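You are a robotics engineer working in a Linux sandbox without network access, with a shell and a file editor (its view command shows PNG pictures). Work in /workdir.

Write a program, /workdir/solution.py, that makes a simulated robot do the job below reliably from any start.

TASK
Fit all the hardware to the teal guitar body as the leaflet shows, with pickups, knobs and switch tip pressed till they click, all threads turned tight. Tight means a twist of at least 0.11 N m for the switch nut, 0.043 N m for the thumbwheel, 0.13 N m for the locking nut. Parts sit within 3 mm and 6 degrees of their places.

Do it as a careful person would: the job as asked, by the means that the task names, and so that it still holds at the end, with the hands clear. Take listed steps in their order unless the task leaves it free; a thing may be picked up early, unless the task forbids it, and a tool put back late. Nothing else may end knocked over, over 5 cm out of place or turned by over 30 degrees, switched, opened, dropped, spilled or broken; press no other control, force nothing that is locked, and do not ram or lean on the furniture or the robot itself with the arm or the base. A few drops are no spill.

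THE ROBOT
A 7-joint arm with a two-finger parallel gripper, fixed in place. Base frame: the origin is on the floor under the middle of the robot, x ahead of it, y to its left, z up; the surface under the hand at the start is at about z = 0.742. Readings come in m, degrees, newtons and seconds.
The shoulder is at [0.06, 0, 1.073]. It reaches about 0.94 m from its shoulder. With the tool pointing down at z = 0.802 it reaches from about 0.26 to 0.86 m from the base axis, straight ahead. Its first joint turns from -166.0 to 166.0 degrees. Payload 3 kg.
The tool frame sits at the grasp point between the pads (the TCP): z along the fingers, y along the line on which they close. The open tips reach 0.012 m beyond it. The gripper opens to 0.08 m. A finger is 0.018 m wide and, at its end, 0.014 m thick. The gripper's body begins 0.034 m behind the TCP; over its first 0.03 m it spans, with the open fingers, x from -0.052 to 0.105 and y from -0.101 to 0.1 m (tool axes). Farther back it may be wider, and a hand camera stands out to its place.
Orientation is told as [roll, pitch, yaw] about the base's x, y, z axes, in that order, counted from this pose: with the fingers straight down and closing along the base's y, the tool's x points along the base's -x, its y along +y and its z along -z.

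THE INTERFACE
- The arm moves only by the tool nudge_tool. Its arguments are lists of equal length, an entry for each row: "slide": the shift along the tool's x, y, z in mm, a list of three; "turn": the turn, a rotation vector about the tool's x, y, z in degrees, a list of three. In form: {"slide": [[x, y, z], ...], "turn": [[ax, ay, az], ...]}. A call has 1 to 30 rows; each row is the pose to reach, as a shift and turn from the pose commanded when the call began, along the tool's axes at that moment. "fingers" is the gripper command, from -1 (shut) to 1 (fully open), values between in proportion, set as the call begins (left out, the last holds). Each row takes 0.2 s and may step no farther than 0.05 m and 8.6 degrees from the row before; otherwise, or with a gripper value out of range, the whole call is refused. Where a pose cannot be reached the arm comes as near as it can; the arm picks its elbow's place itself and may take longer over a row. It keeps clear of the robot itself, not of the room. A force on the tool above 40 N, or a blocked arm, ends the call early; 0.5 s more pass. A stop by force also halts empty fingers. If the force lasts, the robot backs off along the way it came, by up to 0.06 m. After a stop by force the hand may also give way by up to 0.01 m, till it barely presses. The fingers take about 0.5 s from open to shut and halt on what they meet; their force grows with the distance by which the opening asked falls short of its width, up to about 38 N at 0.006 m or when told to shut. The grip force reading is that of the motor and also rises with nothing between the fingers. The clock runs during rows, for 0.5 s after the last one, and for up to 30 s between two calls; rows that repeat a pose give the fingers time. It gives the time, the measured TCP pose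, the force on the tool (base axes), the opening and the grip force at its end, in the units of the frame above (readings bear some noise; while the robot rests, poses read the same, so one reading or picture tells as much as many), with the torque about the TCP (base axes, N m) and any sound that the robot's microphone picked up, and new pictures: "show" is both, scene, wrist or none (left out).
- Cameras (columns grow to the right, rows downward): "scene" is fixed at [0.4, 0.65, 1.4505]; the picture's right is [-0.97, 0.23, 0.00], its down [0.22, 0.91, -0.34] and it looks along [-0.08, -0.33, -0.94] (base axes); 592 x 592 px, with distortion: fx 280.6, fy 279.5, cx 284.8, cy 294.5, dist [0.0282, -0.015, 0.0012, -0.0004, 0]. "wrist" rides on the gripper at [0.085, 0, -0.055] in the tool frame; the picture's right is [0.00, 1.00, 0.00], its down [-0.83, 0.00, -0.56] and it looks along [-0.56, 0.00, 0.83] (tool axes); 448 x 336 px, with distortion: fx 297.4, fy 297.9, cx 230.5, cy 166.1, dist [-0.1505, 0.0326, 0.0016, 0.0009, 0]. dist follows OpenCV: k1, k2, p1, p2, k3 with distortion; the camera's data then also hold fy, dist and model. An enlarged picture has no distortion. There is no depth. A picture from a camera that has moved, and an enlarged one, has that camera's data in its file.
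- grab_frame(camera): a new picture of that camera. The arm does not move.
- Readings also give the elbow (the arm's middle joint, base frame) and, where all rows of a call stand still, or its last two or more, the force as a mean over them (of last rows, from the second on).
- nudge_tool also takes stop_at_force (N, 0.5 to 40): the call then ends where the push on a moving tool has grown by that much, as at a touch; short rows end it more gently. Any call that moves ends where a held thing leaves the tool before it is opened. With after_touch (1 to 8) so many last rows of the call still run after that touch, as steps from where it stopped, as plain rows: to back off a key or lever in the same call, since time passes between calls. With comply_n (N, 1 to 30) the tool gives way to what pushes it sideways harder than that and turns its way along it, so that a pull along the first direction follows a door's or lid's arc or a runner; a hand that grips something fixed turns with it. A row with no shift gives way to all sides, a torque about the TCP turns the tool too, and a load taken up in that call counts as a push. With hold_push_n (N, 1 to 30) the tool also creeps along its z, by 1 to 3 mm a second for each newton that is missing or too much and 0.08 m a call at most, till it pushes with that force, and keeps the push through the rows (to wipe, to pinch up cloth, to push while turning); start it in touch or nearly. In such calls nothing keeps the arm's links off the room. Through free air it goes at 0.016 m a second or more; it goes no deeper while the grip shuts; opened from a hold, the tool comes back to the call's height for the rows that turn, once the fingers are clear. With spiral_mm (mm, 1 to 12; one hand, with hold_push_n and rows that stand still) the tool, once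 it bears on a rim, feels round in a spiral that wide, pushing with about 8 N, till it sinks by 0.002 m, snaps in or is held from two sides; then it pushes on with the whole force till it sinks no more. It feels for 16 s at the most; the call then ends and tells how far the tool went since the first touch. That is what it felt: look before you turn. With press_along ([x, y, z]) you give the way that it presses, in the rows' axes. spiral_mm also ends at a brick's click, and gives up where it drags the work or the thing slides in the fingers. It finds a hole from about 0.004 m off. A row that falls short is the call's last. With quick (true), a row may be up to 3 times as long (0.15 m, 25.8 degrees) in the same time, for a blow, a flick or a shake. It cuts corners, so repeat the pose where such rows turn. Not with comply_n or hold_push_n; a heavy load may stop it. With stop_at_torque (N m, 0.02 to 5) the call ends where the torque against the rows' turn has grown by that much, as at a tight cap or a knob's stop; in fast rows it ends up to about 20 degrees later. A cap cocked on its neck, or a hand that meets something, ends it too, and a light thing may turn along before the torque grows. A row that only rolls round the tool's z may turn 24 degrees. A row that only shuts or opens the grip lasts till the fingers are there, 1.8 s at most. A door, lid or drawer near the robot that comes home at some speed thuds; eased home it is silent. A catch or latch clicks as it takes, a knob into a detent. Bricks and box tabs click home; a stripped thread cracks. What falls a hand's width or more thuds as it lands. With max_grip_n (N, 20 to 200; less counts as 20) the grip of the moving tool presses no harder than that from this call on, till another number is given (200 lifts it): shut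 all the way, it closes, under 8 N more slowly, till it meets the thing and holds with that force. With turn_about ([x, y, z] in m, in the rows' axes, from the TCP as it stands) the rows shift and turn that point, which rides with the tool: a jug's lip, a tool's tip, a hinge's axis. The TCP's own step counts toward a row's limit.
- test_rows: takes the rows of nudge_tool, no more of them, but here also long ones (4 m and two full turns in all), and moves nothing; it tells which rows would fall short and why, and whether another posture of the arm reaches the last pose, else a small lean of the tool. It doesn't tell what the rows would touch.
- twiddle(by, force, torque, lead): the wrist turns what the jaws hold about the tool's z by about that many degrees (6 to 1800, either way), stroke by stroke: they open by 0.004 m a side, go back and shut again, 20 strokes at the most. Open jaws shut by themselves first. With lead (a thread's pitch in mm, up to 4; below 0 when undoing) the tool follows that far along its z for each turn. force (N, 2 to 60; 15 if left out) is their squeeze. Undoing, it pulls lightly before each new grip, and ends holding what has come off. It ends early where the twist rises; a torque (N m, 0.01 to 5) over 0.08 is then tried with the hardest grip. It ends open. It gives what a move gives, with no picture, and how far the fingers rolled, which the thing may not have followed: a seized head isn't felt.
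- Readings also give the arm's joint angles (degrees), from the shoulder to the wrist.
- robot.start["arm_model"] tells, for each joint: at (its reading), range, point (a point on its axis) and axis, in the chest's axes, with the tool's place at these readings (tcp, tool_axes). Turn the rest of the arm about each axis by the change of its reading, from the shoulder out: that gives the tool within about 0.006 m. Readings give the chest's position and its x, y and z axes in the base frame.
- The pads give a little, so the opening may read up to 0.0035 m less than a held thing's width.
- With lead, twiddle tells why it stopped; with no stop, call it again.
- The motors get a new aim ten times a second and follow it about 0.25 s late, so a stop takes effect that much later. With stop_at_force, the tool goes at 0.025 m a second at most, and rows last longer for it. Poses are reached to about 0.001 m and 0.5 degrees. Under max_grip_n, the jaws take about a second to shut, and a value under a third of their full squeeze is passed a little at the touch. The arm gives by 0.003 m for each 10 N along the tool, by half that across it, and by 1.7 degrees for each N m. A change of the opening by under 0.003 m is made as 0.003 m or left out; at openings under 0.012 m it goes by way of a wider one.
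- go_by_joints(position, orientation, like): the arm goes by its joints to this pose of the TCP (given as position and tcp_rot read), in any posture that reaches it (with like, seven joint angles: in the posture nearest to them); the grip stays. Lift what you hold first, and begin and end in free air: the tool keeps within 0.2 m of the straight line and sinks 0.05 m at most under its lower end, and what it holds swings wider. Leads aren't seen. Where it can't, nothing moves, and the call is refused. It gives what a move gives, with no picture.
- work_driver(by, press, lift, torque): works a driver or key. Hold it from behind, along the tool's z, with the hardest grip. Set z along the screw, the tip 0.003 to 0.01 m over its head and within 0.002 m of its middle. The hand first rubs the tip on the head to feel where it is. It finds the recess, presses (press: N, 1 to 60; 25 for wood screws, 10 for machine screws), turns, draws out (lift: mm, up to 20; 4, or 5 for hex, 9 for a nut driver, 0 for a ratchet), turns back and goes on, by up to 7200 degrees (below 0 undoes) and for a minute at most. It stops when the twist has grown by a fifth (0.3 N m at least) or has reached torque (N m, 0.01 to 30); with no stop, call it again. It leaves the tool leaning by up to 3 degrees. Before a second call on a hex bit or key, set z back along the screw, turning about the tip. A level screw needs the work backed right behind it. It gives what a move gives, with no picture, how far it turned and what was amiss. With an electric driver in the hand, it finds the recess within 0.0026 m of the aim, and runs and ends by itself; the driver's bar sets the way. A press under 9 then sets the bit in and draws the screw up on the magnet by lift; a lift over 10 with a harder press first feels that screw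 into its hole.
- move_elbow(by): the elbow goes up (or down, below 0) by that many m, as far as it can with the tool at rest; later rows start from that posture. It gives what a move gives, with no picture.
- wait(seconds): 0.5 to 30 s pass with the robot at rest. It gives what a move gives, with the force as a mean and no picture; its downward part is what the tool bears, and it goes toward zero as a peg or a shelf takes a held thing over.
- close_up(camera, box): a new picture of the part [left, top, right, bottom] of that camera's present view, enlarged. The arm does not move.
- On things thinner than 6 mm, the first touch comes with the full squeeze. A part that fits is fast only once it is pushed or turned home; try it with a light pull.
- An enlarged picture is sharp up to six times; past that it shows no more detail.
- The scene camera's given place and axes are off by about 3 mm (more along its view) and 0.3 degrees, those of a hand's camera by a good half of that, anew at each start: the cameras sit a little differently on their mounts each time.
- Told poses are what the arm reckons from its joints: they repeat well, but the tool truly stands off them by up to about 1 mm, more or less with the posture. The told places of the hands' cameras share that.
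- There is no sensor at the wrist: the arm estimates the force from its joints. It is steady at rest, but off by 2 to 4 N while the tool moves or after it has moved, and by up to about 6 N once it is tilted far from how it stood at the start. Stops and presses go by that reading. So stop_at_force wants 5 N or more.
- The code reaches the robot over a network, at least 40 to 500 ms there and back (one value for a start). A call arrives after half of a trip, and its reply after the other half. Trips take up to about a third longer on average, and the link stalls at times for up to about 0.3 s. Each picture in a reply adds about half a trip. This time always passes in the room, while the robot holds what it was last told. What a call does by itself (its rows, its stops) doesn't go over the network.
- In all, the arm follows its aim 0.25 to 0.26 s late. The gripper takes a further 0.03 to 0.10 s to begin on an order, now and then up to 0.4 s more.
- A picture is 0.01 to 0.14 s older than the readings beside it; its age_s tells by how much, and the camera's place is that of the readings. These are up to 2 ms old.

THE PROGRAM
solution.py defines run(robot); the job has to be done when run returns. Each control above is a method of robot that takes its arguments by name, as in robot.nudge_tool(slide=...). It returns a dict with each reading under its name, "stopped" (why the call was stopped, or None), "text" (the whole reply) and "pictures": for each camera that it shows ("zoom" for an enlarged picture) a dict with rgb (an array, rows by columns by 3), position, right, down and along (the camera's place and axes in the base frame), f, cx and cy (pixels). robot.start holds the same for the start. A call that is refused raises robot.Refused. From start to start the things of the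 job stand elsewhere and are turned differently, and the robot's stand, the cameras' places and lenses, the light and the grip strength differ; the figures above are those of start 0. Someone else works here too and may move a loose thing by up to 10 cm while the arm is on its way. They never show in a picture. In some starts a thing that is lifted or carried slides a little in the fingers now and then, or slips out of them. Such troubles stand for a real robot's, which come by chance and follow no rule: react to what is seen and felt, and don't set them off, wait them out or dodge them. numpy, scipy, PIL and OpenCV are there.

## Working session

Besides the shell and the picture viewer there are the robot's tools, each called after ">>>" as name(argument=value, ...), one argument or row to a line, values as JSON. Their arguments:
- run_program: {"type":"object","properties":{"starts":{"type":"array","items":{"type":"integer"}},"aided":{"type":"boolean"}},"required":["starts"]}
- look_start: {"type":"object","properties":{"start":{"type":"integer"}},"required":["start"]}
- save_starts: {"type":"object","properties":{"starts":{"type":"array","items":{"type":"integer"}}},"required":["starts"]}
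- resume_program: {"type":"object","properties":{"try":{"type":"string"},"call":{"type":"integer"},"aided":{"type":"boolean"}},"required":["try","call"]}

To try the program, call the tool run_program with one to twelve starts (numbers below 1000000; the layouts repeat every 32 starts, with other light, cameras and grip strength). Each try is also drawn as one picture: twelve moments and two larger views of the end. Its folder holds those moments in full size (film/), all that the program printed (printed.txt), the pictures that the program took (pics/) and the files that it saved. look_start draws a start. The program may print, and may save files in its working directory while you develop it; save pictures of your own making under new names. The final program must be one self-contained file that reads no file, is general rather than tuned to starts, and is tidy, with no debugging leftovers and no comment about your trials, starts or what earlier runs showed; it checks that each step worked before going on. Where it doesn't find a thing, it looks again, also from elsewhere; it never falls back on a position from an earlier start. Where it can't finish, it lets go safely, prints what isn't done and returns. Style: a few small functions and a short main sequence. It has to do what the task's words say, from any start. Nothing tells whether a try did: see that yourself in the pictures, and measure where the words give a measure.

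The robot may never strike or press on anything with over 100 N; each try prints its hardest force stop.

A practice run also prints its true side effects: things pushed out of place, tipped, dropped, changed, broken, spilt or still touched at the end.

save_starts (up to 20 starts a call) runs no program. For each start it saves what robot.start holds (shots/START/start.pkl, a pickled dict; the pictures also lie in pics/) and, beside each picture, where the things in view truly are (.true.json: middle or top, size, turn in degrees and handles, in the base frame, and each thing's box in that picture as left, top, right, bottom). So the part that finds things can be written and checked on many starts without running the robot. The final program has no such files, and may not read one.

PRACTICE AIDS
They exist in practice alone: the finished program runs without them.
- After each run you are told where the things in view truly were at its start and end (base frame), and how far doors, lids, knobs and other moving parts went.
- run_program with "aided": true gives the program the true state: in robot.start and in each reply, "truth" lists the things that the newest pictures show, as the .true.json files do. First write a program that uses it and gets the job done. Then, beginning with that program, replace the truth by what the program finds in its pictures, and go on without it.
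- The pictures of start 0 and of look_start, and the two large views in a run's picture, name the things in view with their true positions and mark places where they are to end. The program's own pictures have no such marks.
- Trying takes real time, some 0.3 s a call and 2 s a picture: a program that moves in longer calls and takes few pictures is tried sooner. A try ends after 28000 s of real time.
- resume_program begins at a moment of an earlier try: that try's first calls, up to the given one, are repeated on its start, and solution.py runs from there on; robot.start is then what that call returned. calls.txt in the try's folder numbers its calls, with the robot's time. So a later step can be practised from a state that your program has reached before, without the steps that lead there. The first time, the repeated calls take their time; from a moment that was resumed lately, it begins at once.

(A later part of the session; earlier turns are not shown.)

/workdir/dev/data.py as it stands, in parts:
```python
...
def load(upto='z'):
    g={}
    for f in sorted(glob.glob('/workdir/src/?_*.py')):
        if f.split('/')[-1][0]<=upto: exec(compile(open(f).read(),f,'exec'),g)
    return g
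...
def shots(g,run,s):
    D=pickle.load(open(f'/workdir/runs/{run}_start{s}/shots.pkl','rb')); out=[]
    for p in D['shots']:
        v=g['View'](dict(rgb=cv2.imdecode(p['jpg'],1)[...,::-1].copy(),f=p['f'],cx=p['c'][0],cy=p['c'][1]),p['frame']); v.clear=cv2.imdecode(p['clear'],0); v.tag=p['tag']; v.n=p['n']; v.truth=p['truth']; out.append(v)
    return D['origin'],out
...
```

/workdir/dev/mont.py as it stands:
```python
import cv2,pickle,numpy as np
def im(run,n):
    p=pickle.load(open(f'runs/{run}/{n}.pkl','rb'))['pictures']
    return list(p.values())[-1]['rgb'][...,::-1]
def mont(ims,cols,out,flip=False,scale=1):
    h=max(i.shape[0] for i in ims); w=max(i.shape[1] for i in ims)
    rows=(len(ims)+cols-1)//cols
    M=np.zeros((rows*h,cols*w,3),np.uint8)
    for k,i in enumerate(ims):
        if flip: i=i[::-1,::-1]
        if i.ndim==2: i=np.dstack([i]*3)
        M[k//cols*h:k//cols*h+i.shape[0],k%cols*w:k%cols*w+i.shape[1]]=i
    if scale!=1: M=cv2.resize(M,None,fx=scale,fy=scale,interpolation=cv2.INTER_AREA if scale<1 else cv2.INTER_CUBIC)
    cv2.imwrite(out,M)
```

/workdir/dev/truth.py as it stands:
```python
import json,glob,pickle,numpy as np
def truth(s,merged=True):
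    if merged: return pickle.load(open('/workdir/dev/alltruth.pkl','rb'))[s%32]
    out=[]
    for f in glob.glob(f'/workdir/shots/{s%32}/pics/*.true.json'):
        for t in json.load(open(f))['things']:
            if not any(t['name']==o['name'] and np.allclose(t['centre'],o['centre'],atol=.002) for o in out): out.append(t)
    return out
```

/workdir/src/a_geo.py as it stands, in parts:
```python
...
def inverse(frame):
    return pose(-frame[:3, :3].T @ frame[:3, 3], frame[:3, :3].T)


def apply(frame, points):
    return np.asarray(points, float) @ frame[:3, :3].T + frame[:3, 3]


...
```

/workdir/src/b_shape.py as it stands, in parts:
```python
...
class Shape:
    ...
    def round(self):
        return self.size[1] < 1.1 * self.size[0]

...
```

>>> run_program(
  starts=[37,62,55,3,53,59,8,15,17,31,22,44],
  aided=true,
)

```text
start 37: the program ran to its end; ended at 2006 s after 992 calls; force stops 1, the hardest at 40 N; side effects: none; picture: runs/020_start37/film.png
truly, at the start (base frame, m): small pickup ring middle [0.097, 0.521, 0.757], turned 45.0 degrees; large pickup ring middle [0.145, 0.569, 0.757], turned 45.0 degrees; switch washer middle [0.028, 0.518, 0.756], turned -45.0 degrees; bridge middle [0.719, 0.25, 0.752], turned 166.0 degrees; tailpiece middle [0.637, 0.196, 0.762], turned 28.0 degrees; spacer middle [0.723, 0.386, 0.745], turned 38.0 degrees; spacer middle [0.8, 0.329, 0.745], turned -81.0 degrees; neck pickup middle [0.231, 0.778, 0.753], turned 96.0 degrees; bridge pickup middle [0.308, 0.748, 0.753], turned 120.0 degrees; thumbwheel middle [0.554, 0.226, 0.758], turned -45.0 degrees; locking nut middle [0.548, 0.146, 0.755], turned 129.0 degrees; thumbwheel middle [0.519, 0.191, 0.758], turned -45.0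 degrees; locking nut middle [0.587, 0.123, 0.755], turned -45.0 degrees; volume knob middle [0.494, 0.141, 0.755], turned -45.0 degrees; tone knob middle [0.474, 0.089, 0.755], turned 56.0 degrees; volume knob middle [0.409, 0.079, 0.747], turned -134.0 degrees
truly, at the end (base frame, m): small pickup ring middle [0.306, 0.423, 0.786], turned -45.0 degrees; large pickup ring middle [0.369, 0.36, 0.786], turned -45.0 degrees; switch washer middle [0.204, 0.4, 0.785], turned -73.0 degrees; bridge middle [0.405, 0.324, 0.798], turned 135.0 degrees; tailpiece middle [0.439, 0.289, 0.801], turned -45.0 degrees; spacer middle [0.41, 0.26, 0.789], turned 65.0 degrees; spacer middle [0.469, 0.317, 0.789], turned -9.0 degrees; neck pickup middle [0.305, 0.424, 0.781], turned 135.0 degrees; bridge pickup middle [0.369, 0.36, 0.781], turned -45.0 degrees; switch nut middle [0.205, 0.4, 0.789], turned -47.0 degrees; switch tip middle [0.205, 0.4, 0.809], turned 41.0 degrees; thumbwheel middle [0.431, 0.35, 0.789], turned -111.0 degrees; locking nut middle [0.468, 0.318, 0.809], turned 64.0 degrees; thumbwheel middle [0.378, 0.298, 0.789], turned -110.0 degrees; locking nut middle [0.41, 0.26, 0.809], turned -106.0 degrees; volume knob middle [0.428, 0.425, 0.794], turned -33.0 degrees
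All the hardware is fitted.
real 2479 cpu 113 robot 2006 calls 992

start 62: the program ran to its end; ended at 3565 s after 1584 calls; force stops 0; side effects: none; picture: runs/020_start62/film.png
truly, at the start (base frame, m): small pickup ring middle [0.026, 0.592, 0.757], turned 45.0 degrees; large pickup ring middle [0.074, 0.64, 0.757], turned 45.0 degrees; switch washer middle [-0.042, 0.588, 0.756], turned -45.0 degrees; bridge middle [0.666, 0.284, 0.746], turned 152.0 degrees; tailpiece middle [0.581, 0.199, 0.753], turned 10.0 degrees; spacer middle [0.556, 0.211, 0.753], turned -98.0 degrees; neck pickup middle [0.094, 0.802, 0.757], turned -129.0 degrees; bridge pickup middle [0.227, 0.806, 0.753], turned 35.0 degrees; switch nut middle [-0.006, 0.552, 0.758], turned -45.0 degrees; switch tip middle [-0.068, 0.634, 0.745], turned -27.0 degrees; thumbwheel middle [0.484, 0.297, 0.758], turned -45.0 degrees; locking nut middle [0.511, 0.252, 0.755], turned -102.0 degrees; thumbwheel middle [0.448, 0.262, 0.758], turned -45.0 degrees; locking nut middle [0.47, 0.194, 0.755], turned -24.0 degrees; volume knob middle [0.506, 0.165, 0.755], turned 96.0 degrees; tone knob middle [0.432, 0.165, 0.755], turned -177.0 degrees
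truly, at the end (base frame, m): small pickup ring middle [0.236, 0.494, 0.786], turned -46.0 degrees; large pickup ring middle [0.3, 0.43, 0.786], turned -45.0 degrees; switch washer middle [0.135, 0.471, 0.785], turned 5.0 degrees; bridge middle [0.336, 0.395, 0.798], turned 135.0 degrees; tailpiece middle [0.371, 0.36, 0.801], turned -45.0 degrees; spacer middle [0.4, 0.389, 0.789], turned -64.0 degrees; neck pickup middle [0.236, 0.494, 0.781], turned -45.0 degrees; bridge pickup middle [0.299, 0.431, 0.781], turned -45.0 degrees; switch nut middle [0.135, 0.47, 0.789], turned -46.0 degrees; switch tip middle [0.135, 0.47, 0.811], turned -64.0 degrees; thumbwheel middle [0.362, 0.421, 0.789], turned -133.0 degrees; locking nut middle [0.341, 0.331, 0.808], turned 105.0 degrees; thumbwheel middle [0.309, 0.368, 0.789], turned -109.0 degrees; locking nut middle [0.399, 0.389, 0.809], turned 9.0 degrees; volume knob middle [0.359, 0.496, 0.794], turned 14.0 degrees; tone knob middle [0.407, 0.479, 0.794], turned -100.0 degrees
All the hardware is fitted.
real 4074 cpu 308 robot 3565 calls 1584

start 55: the program ran to its end; ended at 2061 s after 858 calls; force stops 0; side effects: none; picture: runs/020_start55/film.png
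truly, at the start (base frame, m): small pickup ring middle [0.127, 0.579, 0.757], turned 44.0 degrees; large pickup ring middle [0.176, 0.626, 0.757], turned 44.0 degrees; bridge middle [0.744, 0.336, 0.75], turned 136.0 degrees; tailpiece middle [0.658, 0.262, 0.762], turned 45.0 degrees; spacer middle [0.758, 0.416, 0.745], turned -108.0 degrees; spacer middle [0.481, 0.078, 0.745], turned 175.0 degrees; neck pickup middle [0.358, 0.776, 0.753], turned 131.0 degrees; bridge pickup middle [0.227, 0.675, 0.761], turned 44.0 degrees; thumbwheel middle [0.59, 0.262, 0.758], turned -45.0 degrees; locking nut middle [0.518, 0.119, 0.755], turned 46.0 degrees; thumbwheel middle [0.554, 0.226, 0.758], turned -45.0 degrees; locking nut middle [0.728, 0.24, 0.755], turned 43.0 degrees; volume knob middle [0.615, 0.101, 0.752], turned -154.0 degrees; tone knob middle [0.573, 0.069, 0.753], turned 16.0 degrees; volume knob middle [0.518, 0.038, 0.747], turned -22.0 degrees; tone knob middle [0.573, 0.162, 0.755], turned -144.0 degrees
truly, at the end (base frame, m): small pickup ring middle [0.34, 0.46, 0.786], turned -46.0 degrees; large pickup ring middle [0.403, 0.395, 0.786], turned -45.0 degrees; switch washer middle [0.239, 0.436, 0.785], turned -36.0 degrees; bridge middle [0.439, 0.359, 0.798], turned -45.0 degrees; tailpiece middle [0.474, 0.325, 0.801], turned 134.0 degrees; spacer middle [0.444, 0.296, 0.789], turned -86.0 degrees; spacer middle [0.503, 0.353, 0.789], turned 177.0 degrees; neck pickup middle [0.34, 0.459, 0.781], turned -46.0 degrees; bridge pickup middle [0.404, 0.395, 0.781], turned -46.0 degrees; switch nut middle [0.24, 0.436, 0.789], turned -50.0 degrees; switch tip middle [0.24, 0.436, 0.811], turned -66.0 degrees; thumbwheel middle [0.466,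 0.385, 0.789], turned 24.0 degrees; locking nut middle [0.503, 0.353, 0.809], turned 30.0 degrees; thumbwheel middle [0.413, 0.333, 0.789], turned 21.0 degrees; locking nut middle [0.445, 0.295, 0.809], turned 94.0 degrees; volume knob middle [0.463, 0.46, 0.794], turned -56.0 degrees
All the hardware is fitted.
real 2505 cpu 90 robot 2060 calls 858

start 3: the program ran to its end; ended at 1935 s after 885 calls; force stops 1, the hardest at 40 N; side effects: none; picture: runs/020_start3/film.png
truly, at the start (base frame, m): small pickup ring middle [0.063, 0.6, 0.757], turned 40.0 degrees; large pickup ring middle [0.116, 0.644, 0.757], turned 40.0 degrees; bridge middle [0.697, 0.366, 0.751], turned 156.0 degrees; tailpiece middle [0.575, 0.265, 0.759], turned 135.0 degrees; spacer middle [0.526, 0.204, 0.753], turned -78.0 degrees; spacer middle [0.642, 0.221, 0.753], turned 111.0 degrees; neck pickup middle [0.167, 0.795, 0.759], turned -121.0 degrees; bridge pickup middle [0.205, 0.721, 0.761], turned -52.0 degrees; thumbwheel middle [0.554, 0.297, 0.758], turned -45.0 degrees; locking nut middle [0.733, 0.447, 0.747], turned 36.0 degrees; thumbwheel middle [0.519, 0.262, 0.758], turned -45.0 degrees; locking nut middle [0.511, 0.088, 0.755], turned 112.0 degrees; volume knob middle [0.599, 0.204, 0.755], turned 73.0 degrees; tone knob middle [0.438, 0.117, 0.747], turned -149.0 degrees; volume knob middle [0.513, 0.145, 0.755], turned -138.0 degrees; tone knob middle [0.557, 0.163, 0.755], turned 123.0 degrees
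truly, at the end (base frame, m): small pickup ring middle [0.306, 0.494, 0.786], turned -46.0 degrees; large pickup ring middle [0.37, 0.43, 0.786], turned -45.0 degrees; switch washer middle [0.206, 0.47, 0.785], turned -89.0 degrees; bridge middle [0.406, 0.393, 0.798], turned 135.0 degrees; tailpiece middle [0.44, 0.359, 0.801], turned 135.0 degrees; spacer middle [0.469, 0.388, 0.789], turned -78.0 degrees; spacer middle [0.411, 0.33, 0.789], turned -79.0 degrees; neck pickup middle [0.306, 0.494, 0.781], turned 134.0 degrees; bridge pickup middle [0.369, 0.43, 0.781], turned -45.0 degrees; switch nut middle [0.206, 0.47, 0.789], turned -61.0 degrees; switch tip middle [0.206, 0.47, 0.808], turned -55.0 degrees; thumbwheel middle [0.432, 0.42, 0.789], turned 20.0 degrees; locking nut middle [0.411, 0.33, 0.809], turned 54.0 degrees; thumbwheel middle [0.379, 0.367, 0.789], turned 25.0 degrees; locking nut middle [0.469, 0.388, 0.809], turned 137.0 degrees; volume knob middle [0.429, 0.494, 0.794], turned 69.0 degrees
All the hardware is fitted.
real 2459 cpu 90 robot 1935 calls 885

start 53: the program ran to its end; ended at 1868 s after 986 calls; force stops 1, the hardest at 40 N; side effects: none; picture: runs/020_start53/film.png
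truly, at the start (base frame, m): small pickup ring middle [0.537, 0.4, 0.757], turned 0.0 degrees; large pickup ring middle [0.605, 0.4, 0.757], turned 0.0 degrees; switch washer middle [0.486, 0.446, 0.756], turned -90.0 degrees; bridge middle [0.828, -0.216, 0.746], turned 82.0 degrees; tailpiece middle [0.617, -0.269, 0.747], turned 86.0 degrees; spacer middle [0.462, -0.262, 0.745], turned -37.0 degrees; neck pickup middle [0.68, 0.4, 0.761], turned 29.0 degrees; bridge pickup middle [0.843, 0.394, 0.753], turned 177.0 degrees; switch nut middle [0.486, 0.394, 0.758], turned -90.0 degrees; switch tip middle [0.647, 0.507, 0.745], turned -34.0 degrees; locking nut middle [0.515, -0.26, 0.747], turned 14.0 degrees; thumbwheel middle [0.602, -0.132, 0.758], turned -90.0 degrees; locking nut middle [0.571, -0.176, 0.755], turned 73.0 degrees; volume knob middle [0.633, -0.185, 0.755], turned 102.0 degrees; tone knob middle [0.494, -0.216, 0.755], turned 1.0 degrees; volume knob middle [0.436, -0.172, 0.747], turned -78.0 degrees
truly, at the end (base frame, m): small pickup ring middle [0.616, 0.184, 0.786], turned -90.0 degrees; large pickup ring middle [0.617, 0.093, 0.786], turned -90.0 degrees; switch washer middle [0.528, 0.237, 0.785], turned -51.0 degrees; bridge middle [0.617, 0.042, 0.798], turned 90.0 degrees; tailpiece middle [0.615, -0.006, 0.801], turned -90.0 degrees; spacer middle [0.575, -0.006, 0.789], turned 161.0 degrees; spacer middle [0.657, -0.007, 0.789], turned -79.0 degrees; neck pickup middle [0.616, 0.183, 0.781], turned 89.0 degrees; bridge pickup middle [0.616, 0.093, 0.781], turned -90.0 degrees; switch nut middle [0.529, 0.238, 0.789], turned -103.0 degrees; switch tip middle [0.529, 0.238, 0.809], turned -10.0 degrees; thumbwheel middle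 [0.653, 0.042, 0.789], turned 1.0 degrees; locking nut middle [0.575, -0.006, 0.809], turned 12.0 degrees; thumbwheel middle [0.579, 0.043, 0.789], turned -20.0 degrees; locking nut middle [0.657, -0.007, 0.809], turned 56.0 degrees; volume knob middle [0.704, 0.097, 0.794], turned 104.0 degrees
All the hardware is fitted.
real 2433 cpu 147 robot 1868 calls 986

start 59: the program ran to its end; ended at 2066 s after 1207 calls; force stops 0; side effects: none; picture: runs/020_start59/film.png
truly, at the start (base frame, m): small pickup ring middle [0.132, 0.556, 0.757], turned 45.0 degrees; large pickup ring middle [0.18, 0.605, 0.757], turned 45.0 degrees; bridge middle [0.728, 0.325, 0.752], turned 116.0 degrees; tailpiece middle [0.658, 0.262, 0.762], turned 45.0 degrees; spacer middle [0.578, 0.18, 0.753], turned 178.0 degrees; spacer middle [0.751, 0.415, 0.745], turned -27.0 degrees; neck pickup middle [0.349, 0.766, 0.753], turned 130.0 degrees; bridge pickup middle [0.167, 0.721, 0.758], turned -123.0 degrees; thumbwheel middle [0.59, 0.262, 0.758], turned -45.0 degrees; locking nut middle [0.677, 0.15, 0.749], turned 60.0 degrees; thumbwheel middle [0.554, 0.226, 0.758], turned -45.0 degrees; locking nut middle [0.477, 0.078, 0.747], turned -162.0 degrees; volume knob middle [0.53, 0.176, 0.755], turned -45.0 degrees; tone knob middle [0.502, 0.129, 0.755], turned 15.0 degrees; volume knob middle [0.538, 0.062, 0.755], turned -69.0 degrees; tone knob middle [0.581, 0.094, 0.755], turned 129.0 degrees
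truly, at the end (base frame, m): small pickup ring middle [0.341, 0.46, 0.786], turned -45.0 degrees; large pickup ring middle [0.405, 0.396, 0.786], turned -45.0 degrees; switch washer middle [0.24, 0.436, 0.785], turned -105.0 degrees; bridge middle [0.44, 0.359, 0.798], turned 135.0 degrees; tailpiece middle [0.475, 0.324, 0.801], turned 135.0 degrees; spacer middle [0.504, 0.353, 0.789], turned -174.0 degrees; neck pickup middle [0.341, 0.459, 0.781], turned 135.0 degrees; bridge pickup middle [0.404, 0.395, 0.781], turned 135.0 degrees; switch nut middle [0.24, 0.435, 0.789], turned -47.0 degrees; switch tip middle [0.24, 0.435, 0.808], turned 138.0 degrees; thumbwheel middle [0.466, 0.385, 0.789], turned 14.0 degrees; locking nut middle [0.446, 0.295, 0.808], turned -140.0 degrees; thumbwheel middle [0.414, 0.333, 0.789], turned 23.0 degrees; locking nut middle [0.504, 0.353, 0.809], turned -178.0 degrees; volume knob middle [0.464, 0.46, 0.794], turned -40.0 degrees; tone knob middle [0.512, 0.443, 0.794], turned 37.0 degrees
All the hardware is fitted.
real 2695 cpu 210 robot 2066 calls 1207

start 8: the program ran to its end; ended at 1657 s after 860 calls; force stops 0; side effects: none; picture: runs/020_start8/film.png
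truly, at the start (base frame, m): small pickup ring middle [0.132, 0.627, 0.757], turned 45.0 degrees; large pickup ring middle [0.18, 0.675, 0.757], turned 45.0 degrees; switch washer middle [0.064, 0.624, 0.756], turned -45.0 degrees; bridge middle [0.78, 0.414, 0.746], turned 151.0 degrees; tailpiece middle [0.658, 0.332, 0.762], turned 45.0 degrees; spacer middle [0.778, 0.371, 0.745], turned -71.0 degrees; neck pickup middle [0.303, 0.79, 0.76], turned -19.0 degrees; bridge pickup middle [0.24, 0.727, 0.761], turned -137.0 degrees; switch nut middle [0.1, 0.587, 0.758], turned -45.0 degrees; switch tip middle [0.135, 0.76, 0.745], turned -15.0 degrees; thumbwheel middle [0.59, 0.332, 0.758], turned -45.0 degrees; locking nut middle [0.725, 0.339, 0.755], turned 150.0 degrees; thumbwheel middle [0.554, 0.297, 0.758], turned -45.0 degrees; locking nut middle [0.625, 0.259, 0.755], turned 130.0 degrees; volume knob middle [0.482, 0.139, 0.747], turned -8.0 degrees; tone knob middle [0.613, 0.178, 0.752], turned -121.0 degrees
truly, at the end (base frame, m): small pickup ring middle [0.341, 0.528, 0.786], turned -46.0 degrees; large pickup ring middle [0.406, 0.465, 0.786], turned -45.0 degrees; switch washer middle [0.241, 0.505, 0.785], turned 136.0 degrees; bridge middle [0.441, 0.429, 0.799], turned -45.0 degrees; tailpiece middle [0.476, 0.395, 0.801], turned -45.0 degrees; spacer middle [0.506, 0.424, 0.789], turned 126.0 degrees; spacer middle [0.447, 0.366, 0.789], turned 154.0 degrees; neck pickup middle [0.342, 0.529, 0.781], turned -45.0 degrees; bridge pickup middle [0.406, 0.465, 0.781], turned 135.0 degrees; switch nut middle [0.242, 0.505, 0.789], turned -28.0 degrees; switch tip middle [0.242, 0.505, 0.809], turned -98.0 degrees; thumbwheel middle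 [0.468, 0.455, 0.789], turned 22.0 degrees; locking nut middle [0.447, 0.365, 0.809], turned 71.0 degrees; thumbwheel middle [0.416, 0.403, 0.789], turned 28.0 degrees; locking nut middle [0.505, 0.423, 0.809], turned 125.0 degrees; volume knob middle [0.552, 0.479, 0.794], turned -9.0 degrees
All the hardware is fitted.
real 2372 cpu 83 robot 1657 calls 860

start 15: the program ran to its end; ended at 1804 s after 817 calls; force stops 1, the hardest at 40 N; side effects: none; picture: runs/020_start15/film.png
truly, at the start (base frame, m): small pickup ring middle [0.132, 0.627, 0.757], turned 45.0 degrees; large pickup ring middle [0.18, 0.675, 0.757], turned 45.0 degrees; switch washer middle [0.064, 0.624, 0.756], turned -45.0 degrees; bridge middle [0.691, 0.366, 0.761], turned 45.0 degrees; tailpiece middle [0.658, 0.332, 0.762], turned 45.0 degrees; spacer middle [0.624, 0.185, 0.747], turned -132.0 degrees; neck pickup middle [0.178, 0.814, 0.753], turned 164.0 degrees; bridge pickup middle [0.281, 0.743, 0.761], turned -28.0 degrees; switch nut middle [0.1, 0.587, 0.758], turned -45.0 degrees; switch tip middle [0.055, 0.559, 0.745], turned 9.0 degrees; thumbwheel middle [0.59, 0.332, 0.758], turned -45.0 degrees; locking nut middle [0.754, 0.441, 0.747], turned -141.0 degrees; thumbwheel middle [0.554, 0.297, 0.758], turned -45.0 degrees; locking nut middle [0.713, 0.43, 0.747], turned -117.0 degrees; volume knob middle [0.647, 0.215, 0.753], turned -47.0 degrees; tone knob middle [0.455, 0.175, 0.747], turned 90.0 degrees
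truly, at the end (base frame, m): small pickup ring middle [0.342, 0.529, 0.786], turned -46.0 degrees; large pickup ring middle [0.405, 0.466, 0.786], turned -45.0 degrees; switch washer middle [0.241, 0.506, 0.785], turned -130.0 degrees; bridge middle [0.442, 0.43, 0.798], turned -45.0 degrees; tailpiece middle [0.476, 0.396, 0.801], turned -45.0 degrees; spacer middle [0.506, 0.424, 0.789], turned 13.0 degrees; spacer middle [0.447, 0.367, 0.789], turned -17.0 degrees; neck pickup middle [0.342, 0.53, 0.781], turned -45.0 degrees; bridge pickup middle [0.406, 0.466, 0.781], turned -45.0 degrees; switch nut middle [0.242, 0.506, 0.789], turned -63.0 degrees; switch tip middle [0.242, 0.506, 0.808], turned -63.0 degrees; thumbwheel middle [0.415, 0.404, 0.789], turned -125.0 degrees; locking nut middle [0.447, 0.366, 0.809], turned 170.0 degrees; thumbwheel middle [0.468, 0.456, 0.789], turned -109.0 degrees; locking nut middle [0.505, 0.424, 0.809], turned -77.0 degrees; volume knob middle [0.465, 0.531, 0.794], turned 23.0 degrees
All the hardware is fitted.
real 2265 cpu 81 robot 1803 calls 817

start 17: the program ran to its end; ended at 3961 s after 2075 calls; force stops 1, the hardest at 41 N; side effects: eg neck pickup is still touched; picture: runs/020_start17/film.png
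truly, at the start (base frame, m): small pickup ring middle [0.097, 0.521, 0.757], turned 45.0 degrees; large pickup ring middle [0.145, 0.569, 0.757], turned 45.0 degrees; switch washer middle [0.028, 0.518, 0.756], turned -45.0 degrees; bridge middle [0.71, 0.231, 0.754], turned -142.0 degrees; tailpiece middle [0.625, 0.237, 0.759], turned 136.0 degrees; spacer middle [0.473, -0.001, 0.745], turned 20.0 degrees; neck pickup middle [0.295, 0.811, 0.753], turned 38.0 degrees; bridge pickup middle [0.146, 0.659, 0.761], turned -127.0 degrees; thumbwheel middle [0.554, 0.226, 0.758], turned -45.0 degrees; locking nut middle [0.728, 0.337, 0.747], turned 90.0 degrees; thumbwheel middle [0.519, 0.191, 0.758], turned -45.0 degrees; locking nut middle [0.553, 0.157, 0.755], turned -64.0 degrees; volume knob middle [0.585, 0.095, 0.755], turned 52.0 degrees; tone knob middle [0.455, 0.101, 0.755], turned -45.0 degrees; volume knob middle [0.53, 0.091, 0.755], turned 139.0 degrees; tone knob middle [0.432, 0.058, 0.747], turned -129.0 degrees
truly, at the end (base frame, m): small pickup ring middle [0.097, 0.521, 0.757], turned 45.0 degrees; switch washer middle [0.028, 0.518, 0.756], turned -45.0 degrees; bridge middle [0.407, 0.325, 0.799], turned 135.0 degrees; tailpiece middle [0.339, 0.25, 0.791], turned -135.0 degrees; neck pickup middle [0.311, 0.222, 0.799], turned -160.0 degrees; bridge pickup middle [0.37, 0.361, 0.781], turned 135.0 degrees; thumbwheel middle [0.38, 0.298, 0.789], turned -122.0 degrees; locking nut middle [0.357, 0.26, 0.793], turned 141.0 degrees; locking nut middle [0.47, 0.319, 0.809], turned -65.0 degrees; volume knob middle [0.585, 0.095, 0.755], turned 52.0 degrees; tone knob middle [0.455, 0.101, 0.755], turned -45.0 degrees; volume knob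 middle [0.53, 0.09, 0.755], turned 139.0 degrees; tone knob middle [0.432, 0.058, 0.747], turned -129.0 degrees; guitar body middle [0.36, 0.372, 0.777], turned -45.0 degrees; parts board middle [0.564, 0.168, 0.749], turned -45.0 degrees; leaflet middle [0.537, 0.555, 0.882], turned -45.0 degrees
pace=3)
    ~~~~~~~~^^^^^^^^^^^^^^^^^^^^^^^^^^^^^^^^^^^^^^^^^^^^^^^^^^^^^^^^^^^^^^^^^^^^^^^^^^^^^^^^^^^^^^^^^^^^^^^^
  File "solution.py", line 721, in move
    self.rows([self.tool])
    ~~~~~~~~~^^^^^^^^^^^^^
  File "solution.py", line 708, in rows
    self.note(self.robot.nudge_tool(slide=[step[:3, 3].tolist() for step in steps],
              ^^^^^^^^^^^^^^^^^^^^^
  File "solution.py", line 1549, in __getattr__
    if H['n']>s.calls or time.time()-s.t0>s.limit: raise SystemExit('watchdog')
                                                   ^^^^^^^^^^^^^^^^^^^^^^^^^^^^
SystemExit: watchdog

real 4503 cpu 691 robot 3961 calls 2075

start 31: the program ran to its end; ended at 1603 s after 839 calls; force stops 0; side effects: none; picture: runs/020_start31/film.png
truly, at the start (base frame, m): small pickup ring middle [0.062, 0.627, 0.757], turned 45.0 degrees; large pickup ring middle [0.11, 0.675, 0.757], turned 45.0 degrees; switch washer middle [-0.007, 0.624, 0.756], turned -45.0 degrees; bridge middle [0.591, 0.334, 0.754], turned -44.0 degrees; tailpiece middle [0.706, 0.416, 0.747], turned -137.0 degrees; neck pickup middle [0.235, 0.77, 0.761], turned -125.0 degrees; bridge pickup middle [0.117, 0.789, 0.76], turned -61.0 degrees; switch nut middle [0.03, 0.587, 0.758], turned -45.0 degrees; thumbwheel middle [0.519, 0.332, 0.758], turned -45.0 degrees; locking nut middle [0.532, 0.257, 0.755], turned 155.0 degrees; thumbwheel middle [0.484, 0.297, 0.758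], turned -45.0 degrees; locking nut middle [0.578, 0.234, 0.755], turned -30.0 degrees; volume knob middle [0.588, 0.279, 0.755], turned -30.0 degrees; tone knob middle [0.479, 0.174, 0.755], turned -148.0 degrees; volume knob middle [0.666, 0.303, 0.753], turned 41.0 degrees; tone knob middle [0.445, 0.103, 0.747], turned -83.0 degrees
truly, at the end (base frame, m): small pickup ring middle [0.27, 0.531, 0.786], turned -46.0 degrees; large pickup ring middle [0.333, 0.467, 0.786], turned -45.0 degrees; switch washer middle [0.169, 0.507, 0.785], turned -4.0 degrees; bridge middle [0.369, 0.431, 0.799], turned 135.0 degrees; tailpiece middle [0.404, 0.396, 0.801], turned 135.0 degrees; spacer middle [0.375, 0.368, 0.789], turned 61.0 degrees; spacer middle [0.433, 0.425, 0.789], turned -52.0 degrees; neck pickup middle [0.27, 0.53, 0.781], turned 135.0 degrees; bridge pickup middle [0.333, 0.467, 0.781], turned -45.0 degrees; switch nut middle [0.169, 0.506, 0.789], turned -67.0 degrees; switch tip middle [0.169, 0.506, 0.808], turned -89.0 degrees; thumbwheel middle [0.343, 0.404, 0.789], turned -44.0 degrees; locking nut middle [0.433, 0.425, 0.809], turned 133.0 degrees; thumbwheel middle [0.396, 0.457, 0.789], turned -112.0 degrees; locking nut middle [0.375, 0.367, 0.809], turned 48.0 degrees; volume knob middle [0.393, 0.532, 0.794], turned -26.0 degrees
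All the hardware is fitted.
real 2123 cpu 77 robot 1603 calls 839

start 22: the program ran to its end; ended at 2099 s after 1175 calls; force stops 1, the hardest at 40 N; side effects: none; picture: runs/020_start22/film.png
truly, at the start (base frame, m): small pickup ring middle [0.052, 0.625, 0.757], turned 45.0 degrees; large pickup ring middle [0.1, 0.673, 0.757], turned 45.0 degrees; switch washer middle [-0.016, 0.622, 0.756], turned -45.0 degrees; bridge middle [0.68, 0.433, 0.746], turned 37.0 degrees; tailpiece middle [0.652, 0.329, 0.755], turned -36.0 degrees; spacer middle [0.543, 0.266, 0.753], turned 77.0 degrees; spacer middle [0.435, 0.141, 0.745], turned -74.0 degrees; neck pickup middle [0.297, 0.848, 0.753], turned -19.0 degrees; bridge pickup middle [0.168, 0.829, 0.761], turned 120.0 degrees; switch nut middle [0.02, 0.585, 0.758], turned -45.0 degrees; switch tip middle [0.219, 0.747, 0.753], turned 68.0 degrees; thumbwheel middle [0.519, 0.332, 0.758], turned -45.0 degrees; locking nut middle [0.376, 0.169, 0.747], turned 110.0 degrees; thumbwheel middle [0.484, 0.297, 0.758], turned -45.0 degrees; locking nut middle [0.544, 0.195, 0.755], turned -119.0 degrees; volume knob middle [0.459, 0.247, 0.755], turned -45.0 degrees
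truly, at the end (base frame, m): small pickup ring middle [0.272, 0.53, 0.786], turned -46.0 degrees; large pickup ring middle [0.335, 0.467, 0.786], turned -45.0 degrees; switch washer middle [0.171, 0.506, 0.785], turned -64.0 degrees; bridge middle [0.68, 0.433, 0.746], turned 37.0 degrees; tailpiece middle [0.405, 0.395, 0.801], turned -45.0 degrees; spacer middle [0.435, 0.424, 0.789], turned 78.0 degrees; spacer middle [0.377, 0.366, 0.789], turned 21.0 degrees; neck pickup middle [0.272, 0.53, 0.781], turned -45.0 degrees; bridge pickup middle [0.335, 0.467, 0.781], turned -46.0 degrees; switch nut middle [0.171, 0.506, 0.789], turned -50.0 degrees; switch tip middle [0.171, 0.506, 0.809], turned 125.0 degrees; thumbwheel middle [0.398, 0.456, 0.789], turned -114.0 degrees; locking nut middle [0.435, 0.424, 0.809], turned 147.0 degrees; thumbwheel middle [0.345, 0.404, 0.789], turned -128.0 degrees; locking nut middle [0.377, 0.366, 0.809], turned -45.0 degrees; volume knob middle [0.482, 0.479, 0.794], turned -39.0 degrees
All the hardware is fitted.
real 2707 cpu 205 robot 2099 calls 1175

start 44: the program ran to its end; ended at 1701 s after 935 calls; force stops 0; side effects: none; picture: runs/020_start44/film.png
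truly, at the start (base frame, m): small pickup ring middle [0.051, 0.622, 0.757], turned 47.0 degrees; large pickup ring middle [0.097, 0.671, 0.757], turned 47.0 degrees; switch washer middle [-0.018, 0.616, 0.756], turned -43.0 degrees; bridge middle [0.609, 0.359, 0.754], turned -82.0 degrees; tailpiece middle [0.702, 0.435, 0.747], turned 93.0 degrees; spacer middle [0.677, 0.457, 0.745], turned -12.0 degrees; spacer middle [0.545, 0.163, 0.745], turned -114.0 degrees; neck pickup middle [0.189, 0.769, 0.761], turned 47.0 degrees; bridge pickup middle [0.284, 0.83, 0.753], turned 120.0 degrees; switch nut middle [0.02, 0.581, 0.758], turned -43.0 degrees; switch tip middle [0.15, 0.717, 0.753], turned -178.0 degrees; thumbwheel middle [0.519, 0.332, 0.758], turned -45.0 degrees; locking nut middle [0.587, 0.264, 0.755], turned -45.0 degrees; thumbwheel middle [0.484, 0.297, 0.758], turned -45.0 degrees; locking nut middle [0.494, 0.245, 0.755], turned 44.0 degrees; volume knob middle [0.452, 0.095, 0.747], turned 146.0 degrees
truly, at the end (base frame, m): small pickup ring middle [0.271, 0.531, 0.786], turned -45.0 degrees; large pickup ring middle [0.334, 0.467, 0.786], turned -45.0 degrees; switch washer middle [0.169, 0.506, 0.785], turned 142.0 degrees; bridge middle [0.37, 0.431, 0.798], turned -45.0 degrees; tailpiece middle [0.404, 0.396, 0.801], turned -45.0 degrees; spacer middle [0.434, 0.425, 0.789], turned 37.0 degrees; spacer middle [0.376, 0.367, 0.789], turned -24.0 degrees; neck pickup middle [0.271, 0.531, 0.781], turned -45.0 degrees; bridge pickup middle [0.334, 0.467, 0.781], turned -45.0 degrees; switch nut middle [0.17, 0.506, 0.789], turned -48.0 degrees; switch tip middle [0.17, 0.506, 0.808], turned -29.0 degrees; thumbwheel middle [0.396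, 0.457, 0.789], turned 26.0 degrees; locking nut middle [0.434, 0.425, 0.809], turned 11.0 degrees; thumbwheel middle [0.344, 0.404, 0.789], turned 27.0 degrees; locking nut middle [0.376, 0.367, 0.809], turned 35.0 degrees; volume knob middle [0.48, 0.48, 0.794], turned 146.0 degrees
All the hardware is fitted.
real 2317 cpu 104 robot 1701 calls 935
```

```bash
cd /workdir; for s in 37 62 55 3 53 59 8 15 17 31 22 44; do echo "== $s"; grep -E "TROUBLE|MISSED|REFUSED|stop [^t]|heard.*(thud|pop|crack)|finish -> False|lower -> False" runs/020_start$s/log.txt | cut -c1-170 | head -12; done
```

```text
== 37
   713  355   stop stopped in row 5: the held thing left the tool; the commanded pose is  at [254.8   5.6  35.5]
   713  355   travel -> MISSED [115.6  40.7  62.2] at [254.8   5.6  35.5] joints [19.6, 21.6, 2.3, 132.8, -1.0, 25.7, -72.4]
   713  355   lower -> False w 0.0 empty place [115.6  40.5   0.1]
  1228  537   stop stopped in row 3: the held thing left the tool; the commanded pose is  at [  72.4 -100.2   64.4]
  1720  798    stop stopped in row 6: the force on the tool passed its limit at 40 N (the  at [  80.9 -103.4   15.3]
  1844  881   travel -> MISSED [ 75.8 -97.8  90.9] at [ 69.6 -96.2  88.6] joints [66.5, 18.2, -31.5, 130.4, -157.1, -32.4, 119.9]
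  1851  888   travel -> MISSED [ 71.5 -97.7  52.8] at [ 71.1 -97.5  71.4] joints [76.4, 23.3, -43.9, 131.8, -145.4, -32.7, 119.7]
  1860  898   travel -> MISSED [ 74.8 -94.5  91.4] at [ 70.2 -94.4  93.6] joints [68.1, 17.7, -33.8, 130.6, -155.8, -32.7, 119.9]
  1866  905   travel -> MISSED [ 71.5 -97.8  52.6] at [ 70.6 -94.9  83.7] joints [76.9, 20.7, -44.9, 132.5, -146.0, -32.5, 119.9]
== 62
  1237  566   assemble TROUBLE it was not found
  1276  586   finish -> False
  1313  606   finish -> False
  1362  631   finish -> False
  1399  652   finish -> False
  1416  661   stop stopped in row 3: the held thing left the tool; the commanded pose is  at [116.   -2.4  56. ]
  1498  701   finish -> False
  1535  721   finish -> False
  1535  721   assemble TROUBLE it would not go onto its place
  1563  733   stop stopped in row 5: the held thing left the tool; the commanded pose is  at [139.6  36.8  56.5]
  1563  733   travel -> MISSED [115.8  39.9  62.3] at [139.6  36.8  56.5] joints [49.6, 17.5, -3.1, 135.1, 1.8, 27.3, -0.4]
  1563  733   lower -> False w 0.0 empty place [115.8  40.4   0.5]
== 55
   855  352   stop stopped in row 3: the held thing left the tool; the commanded pose is  at [355.1 117.   19.5]
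  1382  549   stop stopped in row 4: the held thing left the tool; the commanded pose is  at [-290.2   -0.8   70.4]
  1382  549   travel -> MISSED [15.1 -2.3 37. ] at [-290.2   -0.8   70.4] joints [77.8, 30.1, 0.4, 110.3, 0.1, 39.5, -50.3]
  1382  549   lower -> False w 0.0 empty place [15.1 -1.9  0.1]
== 3
   537  250   lower -> False w 12.9 part at [116.8 -42.8  36.3] tilt 0 yaw 5 place [116.3 -41.1   0.7]
   907  391     travel -> MISSED [256.2 221.7  10.1] at [257.1 216.6  23.7] joints [22.0, 60.9, 12.4, 63.8, 6.1, 59.7, -110.5]
   946  401     stop stopped in row 2: the force on the tool passed its limit at 40 N (the  at [257.6 221.5  30.1]
   948  402     travel -> MISSED [256.3 221.6  10.1] at [258.4 222.   30.1] joints [19.5, 61.6, 16.7, 62.8, 1.6, 59.6, -108.8]
== 53
  1478  764    stop stopped in row 4: the force on the tool passed its limit at 40 N (the  at [-376.1   -7.6  -22. ]
== 59
   880  541   assemble TROUBLE it was not found
   920  564   finish -> False
   953  589   finish -> False
   979  609   finish -> False
  1007  631   finish -> False
  1037  654   finish -> False
  1067  677   finish -> False
  1067  677   assemble TROUBLE it would not go onto its place
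== 8
  1553  794   stop stopped in row 7: the held thing left the tool; the commanded pose is  at [272.    8.2  28.1]
  1553  794   travel -> MISSED [157.2  84.4  45.2] at [272.    8.2  28.1] joints [21.3, 34.9, 4.8, 109.0, 17.9, 43.2, -70.5]
  1553  794   lower -> False w 0.0 empty place [157.2  84.1  -0.1]
== 15
  1111  464   stop stopped in row 12: the force on the tool passed its limit at 40 N (the at [15.9 -0.6 14.3]
== 17
   677  316     travel -> MISSED [212.3 257.1  16. ] at [212.1 218.3  20.9] joints [9.0, 49.9, 20.3, 92.7, 45.5, 38.4, -96.2]
   922  422     travel -> MISSED [212.2 256.9  16.1] at [212.6 218.1  20.6] joints [9.0, 49.8, 20.3, 92.8, 45.4, 38.2, -95.9]
  1153  524     travel -> MISSED [212.2 257.   16. ] at [212.3 218.2  20.8] joints [8.5, 50.0, 20.9, 92.8, 44.5, 38.1, -95.4]
  1403  626     travel -> MISSED [212.2 257.   16.1] at [211.3 218.4  20.1] joints [9.2, 50.0, 20.1, 92.4, 45.3, 39.1, -95.9]
  1641  731     travel -> MISSED [212.3 256.9  16. ] at [211.6 218.7  21.4] joints [9.2, 49.9, 20.1, 92.3, 44.9, 39.0, -95.7]
  2170 1051   assemble TROUBLE it was not found
  2540 1254   stop stopped in row 3: the held thing left the tool; the commanded pose is  at [ 70.5 -98.8  49.8]
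  2608 1289   assemble TROUBLE it could not be picked up
  3402 1775   assemble TROUBLE it was not found
  3547 1849    heard thud
  3547 1849    stop stopped in row 9: the held thing left the tool; the commanded pose is  at [-184.4  100.9  129. ]
  3547 1849    travel -> MISSED [  72.9 -100.    60.5] at [-184.4  100.9  129. ] joints [47.7, 22.2, 20.5, 117.9, -24.6, 33.5, -44.0]
== 31
== 22
   484  251   stop stopped in row 1: the force on the tool passed its limit at 40 N (the  at [115.9 -41.5  13.5]
  1332  760   assemble TROUBLE it was not found
  1465  819     travel -> MISSED [-332.2  236.3   28.7] at [-330.2  236.5   40.5] joints [81.5, 87.5, -11.8, 25.6, -11.8, 30.4, 45.3]
== 44
```

```bash
cd /workdir; for s in 62 55 3 8; do echo "== $s"; sed -n '/==== switch nut/,/==== volume/p' runs/020_start$s/log.txt | grep -E "twiddle|inspect -> switch|heard|lower|press|screw|seat" | cut -c1-200; done; cat runs/020_start3/printed.txt | tail -5; ls runs/020_start3 | head -30
```

```text
== 62
  3050 1356   inspect -> switch nut True score 0.50 [0.67, 0.67, 0.52] [-285.1 -131.8  -24.6] tilt 1 yaw 2 [switch nut err [ 0.5 -0.   0.8] tilt 0 yaw 0]
  3069 1366   lower -> True w 17.4 part at [-128.2  -88.7   12. ] tilt 0 yaw 6 place [-128.   -89.1   -0.2]
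  3071 1367   screw from 11.6
  3173 1392    twiddle the twist at the wrist rose to the torque asked for 0.7988
  3173 1392   screw -> True
  3183 1398   inspect -> switch nut True score 0.45 [0.59, 0.26, 0.21, 0.47, 0.47, 0.12] [-127.5  -89.3    5.6] tilt 1 yaw 1 [switch nut err [0.4 0.5 0.1] tilt 0 yaw -1]
  3199 1404   inspect -> switch tip True score 0.44 [0.59, 0.59, 0.48, 0.48, 0.08, 0.65] [-387.5 -117.8  -38.5] tilt 90 yaw -72 [switch tip err [-0.1 -0.  -0. ] tilt 90 yaw 18]
  3238 1420   inspect -> switch tip True score 0.45 [0.69, 0.69, 0.57, 0.0, 0.0] [  74.5 -100.     9. ] tilt 0 yaw -15 [switch tip err [0.9 0.2 0.5] tilt 0 yaw -22]
  3258 1431   heard snap
  3258 1431   lower -> True w 9.4 part at [-127.8  -89.1   27.3] tilt 0 yaw -10 place [-128.   -89.1   -0.2]
  3258 1431   press -> None tool [-127.9  -89.1   37.6] w 9.4 part at [-127.8  -89.1   27.3] tilt 0 yaw -10
  3270 1438   inspect -> switch tip True score 0.52 [0.71, 0.71, 0.62, 0.0, 0.0] [-127.5  -89.1   27.1] tilt 2 yaw -1 [switch tip err [-0.3  0.1 -0.5] tilt 2 yaw -19]
== 55
  1561  640   inspect -> switch nut True score 0.56 [0.71, 0.71, 0.58] [-306.1 -119.2  -25.2] tilt 1 yaw -10 [switch nut err [-0.8 -0.5  0.8] tilt 0 yaw -1]
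  1579  650   lower -> True w 17.7 part at [-129.7  -88.6   11.6] tilt 0 yaw -6 place [-129.6  -88.4   -0.3]
  1581  651   screw from 11.6
  1683  676    twiddle the twist at the wrist rose to the torque asked for 0.7995
  1683  676   screw -> True
  1691  681   inspect -> switch nut True score 0.52 [0.63, 0.63, 0.53] [-129.8  -89.4    5.7] tilt 0 yaw 1 [switch nut err [-1.3 -0.3  0.6] tilt 0 yaw -5]
  1707  687   inspect -> switch tip True score 0.51 [0.61, 0.61, 0.53, 0.7, 0.27] [-231.7 -173.5  -38.4] tilt 90 yaw 114 [switch tip err [-0.5 -0.3  0.6] tilt 90 yaw 23]
  1744  703   inspect -> switch tip True score 0.49 [0.69, 0.69, 0.55, 0.0, 0.0] [  75.6 -100.8    8.8] tilt 0 yaw 139 [switch tip err [-0.2  0.4  0.8] tilt 0 yaw -18]
  1764  714   heard snap
  1764  714   lower -> True w 9.2 part at [-129.7  -89.    26.7] tilt 0 yaw 136 place [-129.6  -88.4   -0.3]
  1764  714   press -> None tool [-129.8  -89.5   39.5] w 9.2 part at [-129.7  -89.    26.7] tilt 0 yaw 136
  1780  722   inspect -> switch tip True score 0.56 [0.73, 0.73, 0.6, 0.0, 0.0] [-129.7  -89.3   27.4] tilt 1 yaw -19 [switch tip err [-1.2 -0.2  0.4] tilt 1 yaw -21]
== 3
  1488  664   inspect -> switch nut True score 0.51 [0.66, 0.66, 0.52] [-319.1 -150.2  -24.6] tilt 0 yaw 131 [switch nut err [-0.7 -0.1  0.4] tilt 0 yaw -5]
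  1506  675   lower -> True w 17.7 part at [-127.4  -88.9   12.5] tilt 0 yaw 132 place [-127.6  -89.1    0.2]
  1507  676   screw from 11.6
  1603  701    twiddle the twist at the wrist rose to the torque asked for 0.7987
  1603  701   screw -> True
  1610  706   inspect -> switch nut True score 0.45 [0.57, 0.18, 0.25, 0.45, 0.19, 0.13] [-127.6  -89.9    5.9] tilt 0 yaw 1 [switch nut err [-0.6 -0.6 -0.1] tilt 0 yaw -16]
  1618  710   inspect -> switch tip True score 0.32 [0.65, 0.65, 0.39, 0.0, 0.57] [-401.7  -44.6  -34.1] tilt 180 yaw -173 [switch tip err [ 0.5 -0.4  0.8] tilt 180 yaw 175]
  1657  729   inspect -> switch tip True score 0.52 [0.64, 0.64, 0.54, 0.73, 0.0] [ 71.4 -99.4   5.9] tilt 90 yaw -102 [switch tip err [-0.3 -0.1 -0.1] tilt 90 yaw -91]
  1691  746   inspect -> switch tip True score 0.39 [0.69, 0.69, 0.46, 0.0, 0.0] [ 69.6 -99.6   9.7] tilt 0 yaw 25 [switch tip err [0.  0.4 0.6] tilt 0 yaw -12]
  1709  757   heard snap
  1710  758   lower -> True w 9.5 part at [-127.4  -89.4   25.3] tilt 0 yaw 26 place [-127.6  -89.1    0.2]
  1710  758   press -> None tool [-127.4  -88.8   36.3] w 9.5 part at [-127.4  -89.4   25.3] tilt 0 yaw 26
  1720  765   inspect -> switch tip True score 0.49 [0.7, 0.7, 0.55, 0.0, 0.0] [-127.4  -89.8   25.5] tilt 1 yaw -20 [switch tip err [-0.4 -0.5  0.4] tilt 1 yaw -10]
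== 8
  1149  584   inspect -> switch nut True score 0.52 [0.7, 0.7, 0.55] [-285.  -131.5  -25.7] tilt 0 yaw -3 [switch nut err [0.5 0.6 0.4] tilt 0 yaw -0]
  1164  595   lower -> True w 17.0 part at [-127.4  -88.8   12.3] tilt 0 yaw 1 place [-127.6  -89.3   -0.9]
  1165  596   screw from 11.6
  1258  621    twiddle the twist at the wrist rose to the torque asked for 0.7989
  1258  621   screw -> True
  1266  626   inspect -> switch nut True score 0.48 [0.46, 0.28, 0.19, 0.33, 0.5, 0.1] [-127.   -90.2    5.4] tilt 1 yaw 4 [switch nut err [0.1 0.9 0.5] tilt 0 yaw 17]
  1279  632   inspect -> switch tip True score 0.49 [0.59, 0.34, 0.5, 0.5, 0.63, 0.12] [-382.6   15.4  -38.5] tilt 90 yaw 120 [switch tip err [0.5 0.4 0.6] tilt 90 yaw 30]
  1311  649   inspect -> switch tip True score 0.53 [0.11, 0.07, 0.54, 0.2, 0.41, 0.0] [ 66.9 -94.    4.9] tilt 87 yaw 104 [switch tip err [ 0.2 -0.1 -0. ] tilt 88 yaw -122]
  1340  666   inspect -> switch tip True score 0.46 [0.68, 0.68, 0.55, 0.0, 0.01] [  76.  -101.5    8.6] tilt 0 yaw 149 [switch tip err [0.1 0.2 0.7] tilt 0 yaw -56]
  1357  677   heard snap
  1358  678   lower -> True w 9.5 part at [-127.1  -89.6   24.5] tilt 0 yaw 154 place [-127.6  -89.3   -0.9]
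  1358  678   press -> None tool [-127.2  -89.    35.5] w 9.5 part at [-127.1  -89.6   24.5] tilt 0 yaw 154
  1366  685   inspect -> switch tip True score 0.52 [0.73, 0.73, 0.6, 0.0, 0.01] [-127.   -89.6   24.8] tilt 4 yaw -17 [switch tip err [ 0.1  0.  -0.1] tilt 4 yaw -52]
All the hardware is fitted.
real 2459 cpu 90 robot 1935 calls 885
calls.txt
film
film.png
log.txt
o001_seat.jpg
o002_seat.jpg
o003_in_thumbwheel.jpg
o004_in_thumbwheel.jpg
o005_hand_thumbwheel.jpg
o006_in_thumbwheel.jpg
o007_in_thumbwheel.jpg
o008_seat.jpg
o009_seat.jpg
o010_in_thumbwheel.jpg
o011_in_thumbwheel.jpg
o012_hand_thumbwheel.jpg
o013_in_thumbwheel.jpg
o014_in_thumbwheel.jpg
o015_seat.jpg
o016_seat.jpg
o017_in_spacer.jpg
o018_in_spacer.jpg
o019_hand_spacer.jpg
o020_in_spacer.jpg
o021_in_spacer.jpg
o022_seat.jpg
o023_seat.jpg
o024_in_spacer.jpg
o025_in_spacer.jpg
o026_hand_spacer.jpg
```

```bash
cd /workdir/dev; cat > t25.py <<'E'
from data import *
g=load(); globals().update(g)
ims=[]
for s in (3,8,55,62):
    o,V=shots(g,'020',s); last=None
    for v in V:
        T=v.truth['things'] if isinstance(v.truth,dict) else v.truth
        row=[(t['name'],apply(inverse(o),np.array(t['centre'])*1000).round(1).tolist(),t.get('tilt')) for t in T if 'centre' in t and np.linalg.norm(apply(inverse(o),np.array(t['centre'])*1000)[:2]-(-128.8,-88))<12]
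        if row and str(row)!=last and any('tip' in r[0] or 'toggle' in r[0] for r in row): print(s,v.n,row)
        last=str(row)
    vs=[v for v in V if 'switch' in str(v.tag[0:1]) and any(t[0]=='finish' for t in v.tag)]
    ims+= [v.rgb[::-1,::-1,::-1] for v in (vs[0],vs[-1])]
print({t['name'] for v in V for t in (v.truth['things'] if isinstance(v.truth,dict) else v.truth)})
print([t for t in T if 'tip' in t['name']])
ims=[cv2.resize(i,(400,int(400*i.shape[0]/i.shape[1]))) for i in ims]; h=max(i.shape[0] for i in ims); ims=[np.pad(i,((0,h-i.shape[0]),(0,0),(0,0))) for i in ims]
cv2.imwrite('/workdir/v/a.png',np.vstack([np.hstack(ims[0::2]),np.hstack(ims[1::2])]))
E
python3 t25.py; sed -n '750,759p' ../runs/020_start3/calls.txt | cut -c1-260;  sed -n '708,715p' ../runs/020_start55/calls.txt | cut -c1-260
```

```text
3 753 [('switch washer', [-127.0, -89.4, 2.0], 0), ('switch tip', [-127.7, -88.7, 50.0], 0)]
3 763 [('switch washer', [-127.0, -89.4, 2.0], 0), ('switch nut', [-127.0, -89.4, 6.0], 0), ('switch tip', [-127.0, -89.4, 25.0], 1)]
8 673 [('switch washer', [-127.8, -90.4, 0.9], 0), ('switch nut', [-127.8, -90.4, 4.9], 0), ('switch tip', [-127.8, -90.4, 48.9], 0)]
8 683 [('switch washer', [-127.8, -90.4, 0.9], 0), ('switch nut', [-127.8, -90.4, 4.9], 0), ('switch tip', [-127.1, -89.7, 24.9], 4)]
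8 712 [('switch washer', [-127.8, -90.4, 0.9], 0), ('switch nut', [-127.1, -89.7, 4.9], 0), ('switch tip', [-127.1, -89.7, 24.9], 4)]
8 743 [('switch washer', [-127.8, -90.4, 0.9], 0), ('switch nut', [-127.1, -89.7, 4.9], 0), ('switch tip', [-127.1, -89.7, 24.9], 3)]
8 857 [('switch washer', [-127.8, -90.4, 0.9], 0), ('switch nut', [-127.1, -89.7, 4.9], 0), ('switch tip', [-127.1, -89.7, 24.9], 2)]
55 710 [('switch washer', [-129.3, -89.8, 1.0], 0), ('switch nut', [-128.5, -89.1, 5.0], 0), ('switch tip', [-129.3, -88.4, 47.0], 0)]
55 720 [('switch washer', [-129.3, -89.8, 1.0], 0), ('switch nut', [-128.5, -89.1, 5.0], 0), ('switch tip', [-128.5, -89.1, 27.0], 1)]
62 1427 [('switch washer', [-128.7, -89.2, 1.6], 0), ('switch nut', [-127.9, -89.9, 5.6], 0), ('switch tip', [-127.9, -88.4, 48.6], 0)]
62 1436 [('switch washer', [-128.7, -89.2, 1.6], 0), ('switch nut', [-127.9, -89.9, 5.6], 0), ('switch tip', [-127.2, -89.2, 27.6], 2)]
62 1466 [('switch washer', [-128.7, -89.2, 1.6], 0), ('switch nut', [-127.9, -89.9, 5.6], 0), ('switch tip', [-127.9, -89.9, 27.6], 2)]
{'tone knob', 'volume knob', 'bridge', 'neck pickup', 'locking nut', 'large pickup ring', 'thumbwheel', 'tailpiece', 'switch nut', 'small pickup ring', 'bridge pickup', 'switch tip', 'spacer', 'switch washer'}
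[{'name': 'switch tip', 'centre': [0.135, 0.47, 0.811], 'size': [0.01, 0.01, 0.017], 'yaw': -64.0, 'tilt': 2, 'foot_top_z': [0.802, 0.819]}]
750 1698.2 s nudge_tool
751 1699.7 s nudge_tool
752 1701.7 s nudge_tool
753 1702.0 s close_up
754 1703.5 s nudge_tool
755 1704.9 s nudge_tool
756 1706.8 s nudge_tool
757 1708.9 s nudge_tool
758 1709.9 s nudge_tool
759 1711.8 s nudge_tool
708 1753.9 s nudge_tool
709 1756.3 s nudge_tool
710 1756.7 s close_up
711 1758.4 s nudge_tool
712 1760.0 s nudge_tool
713 1761.9 s nudge_tool
714 1764.3 s nudge_tool
715 1766.0 s nudge_tool
```

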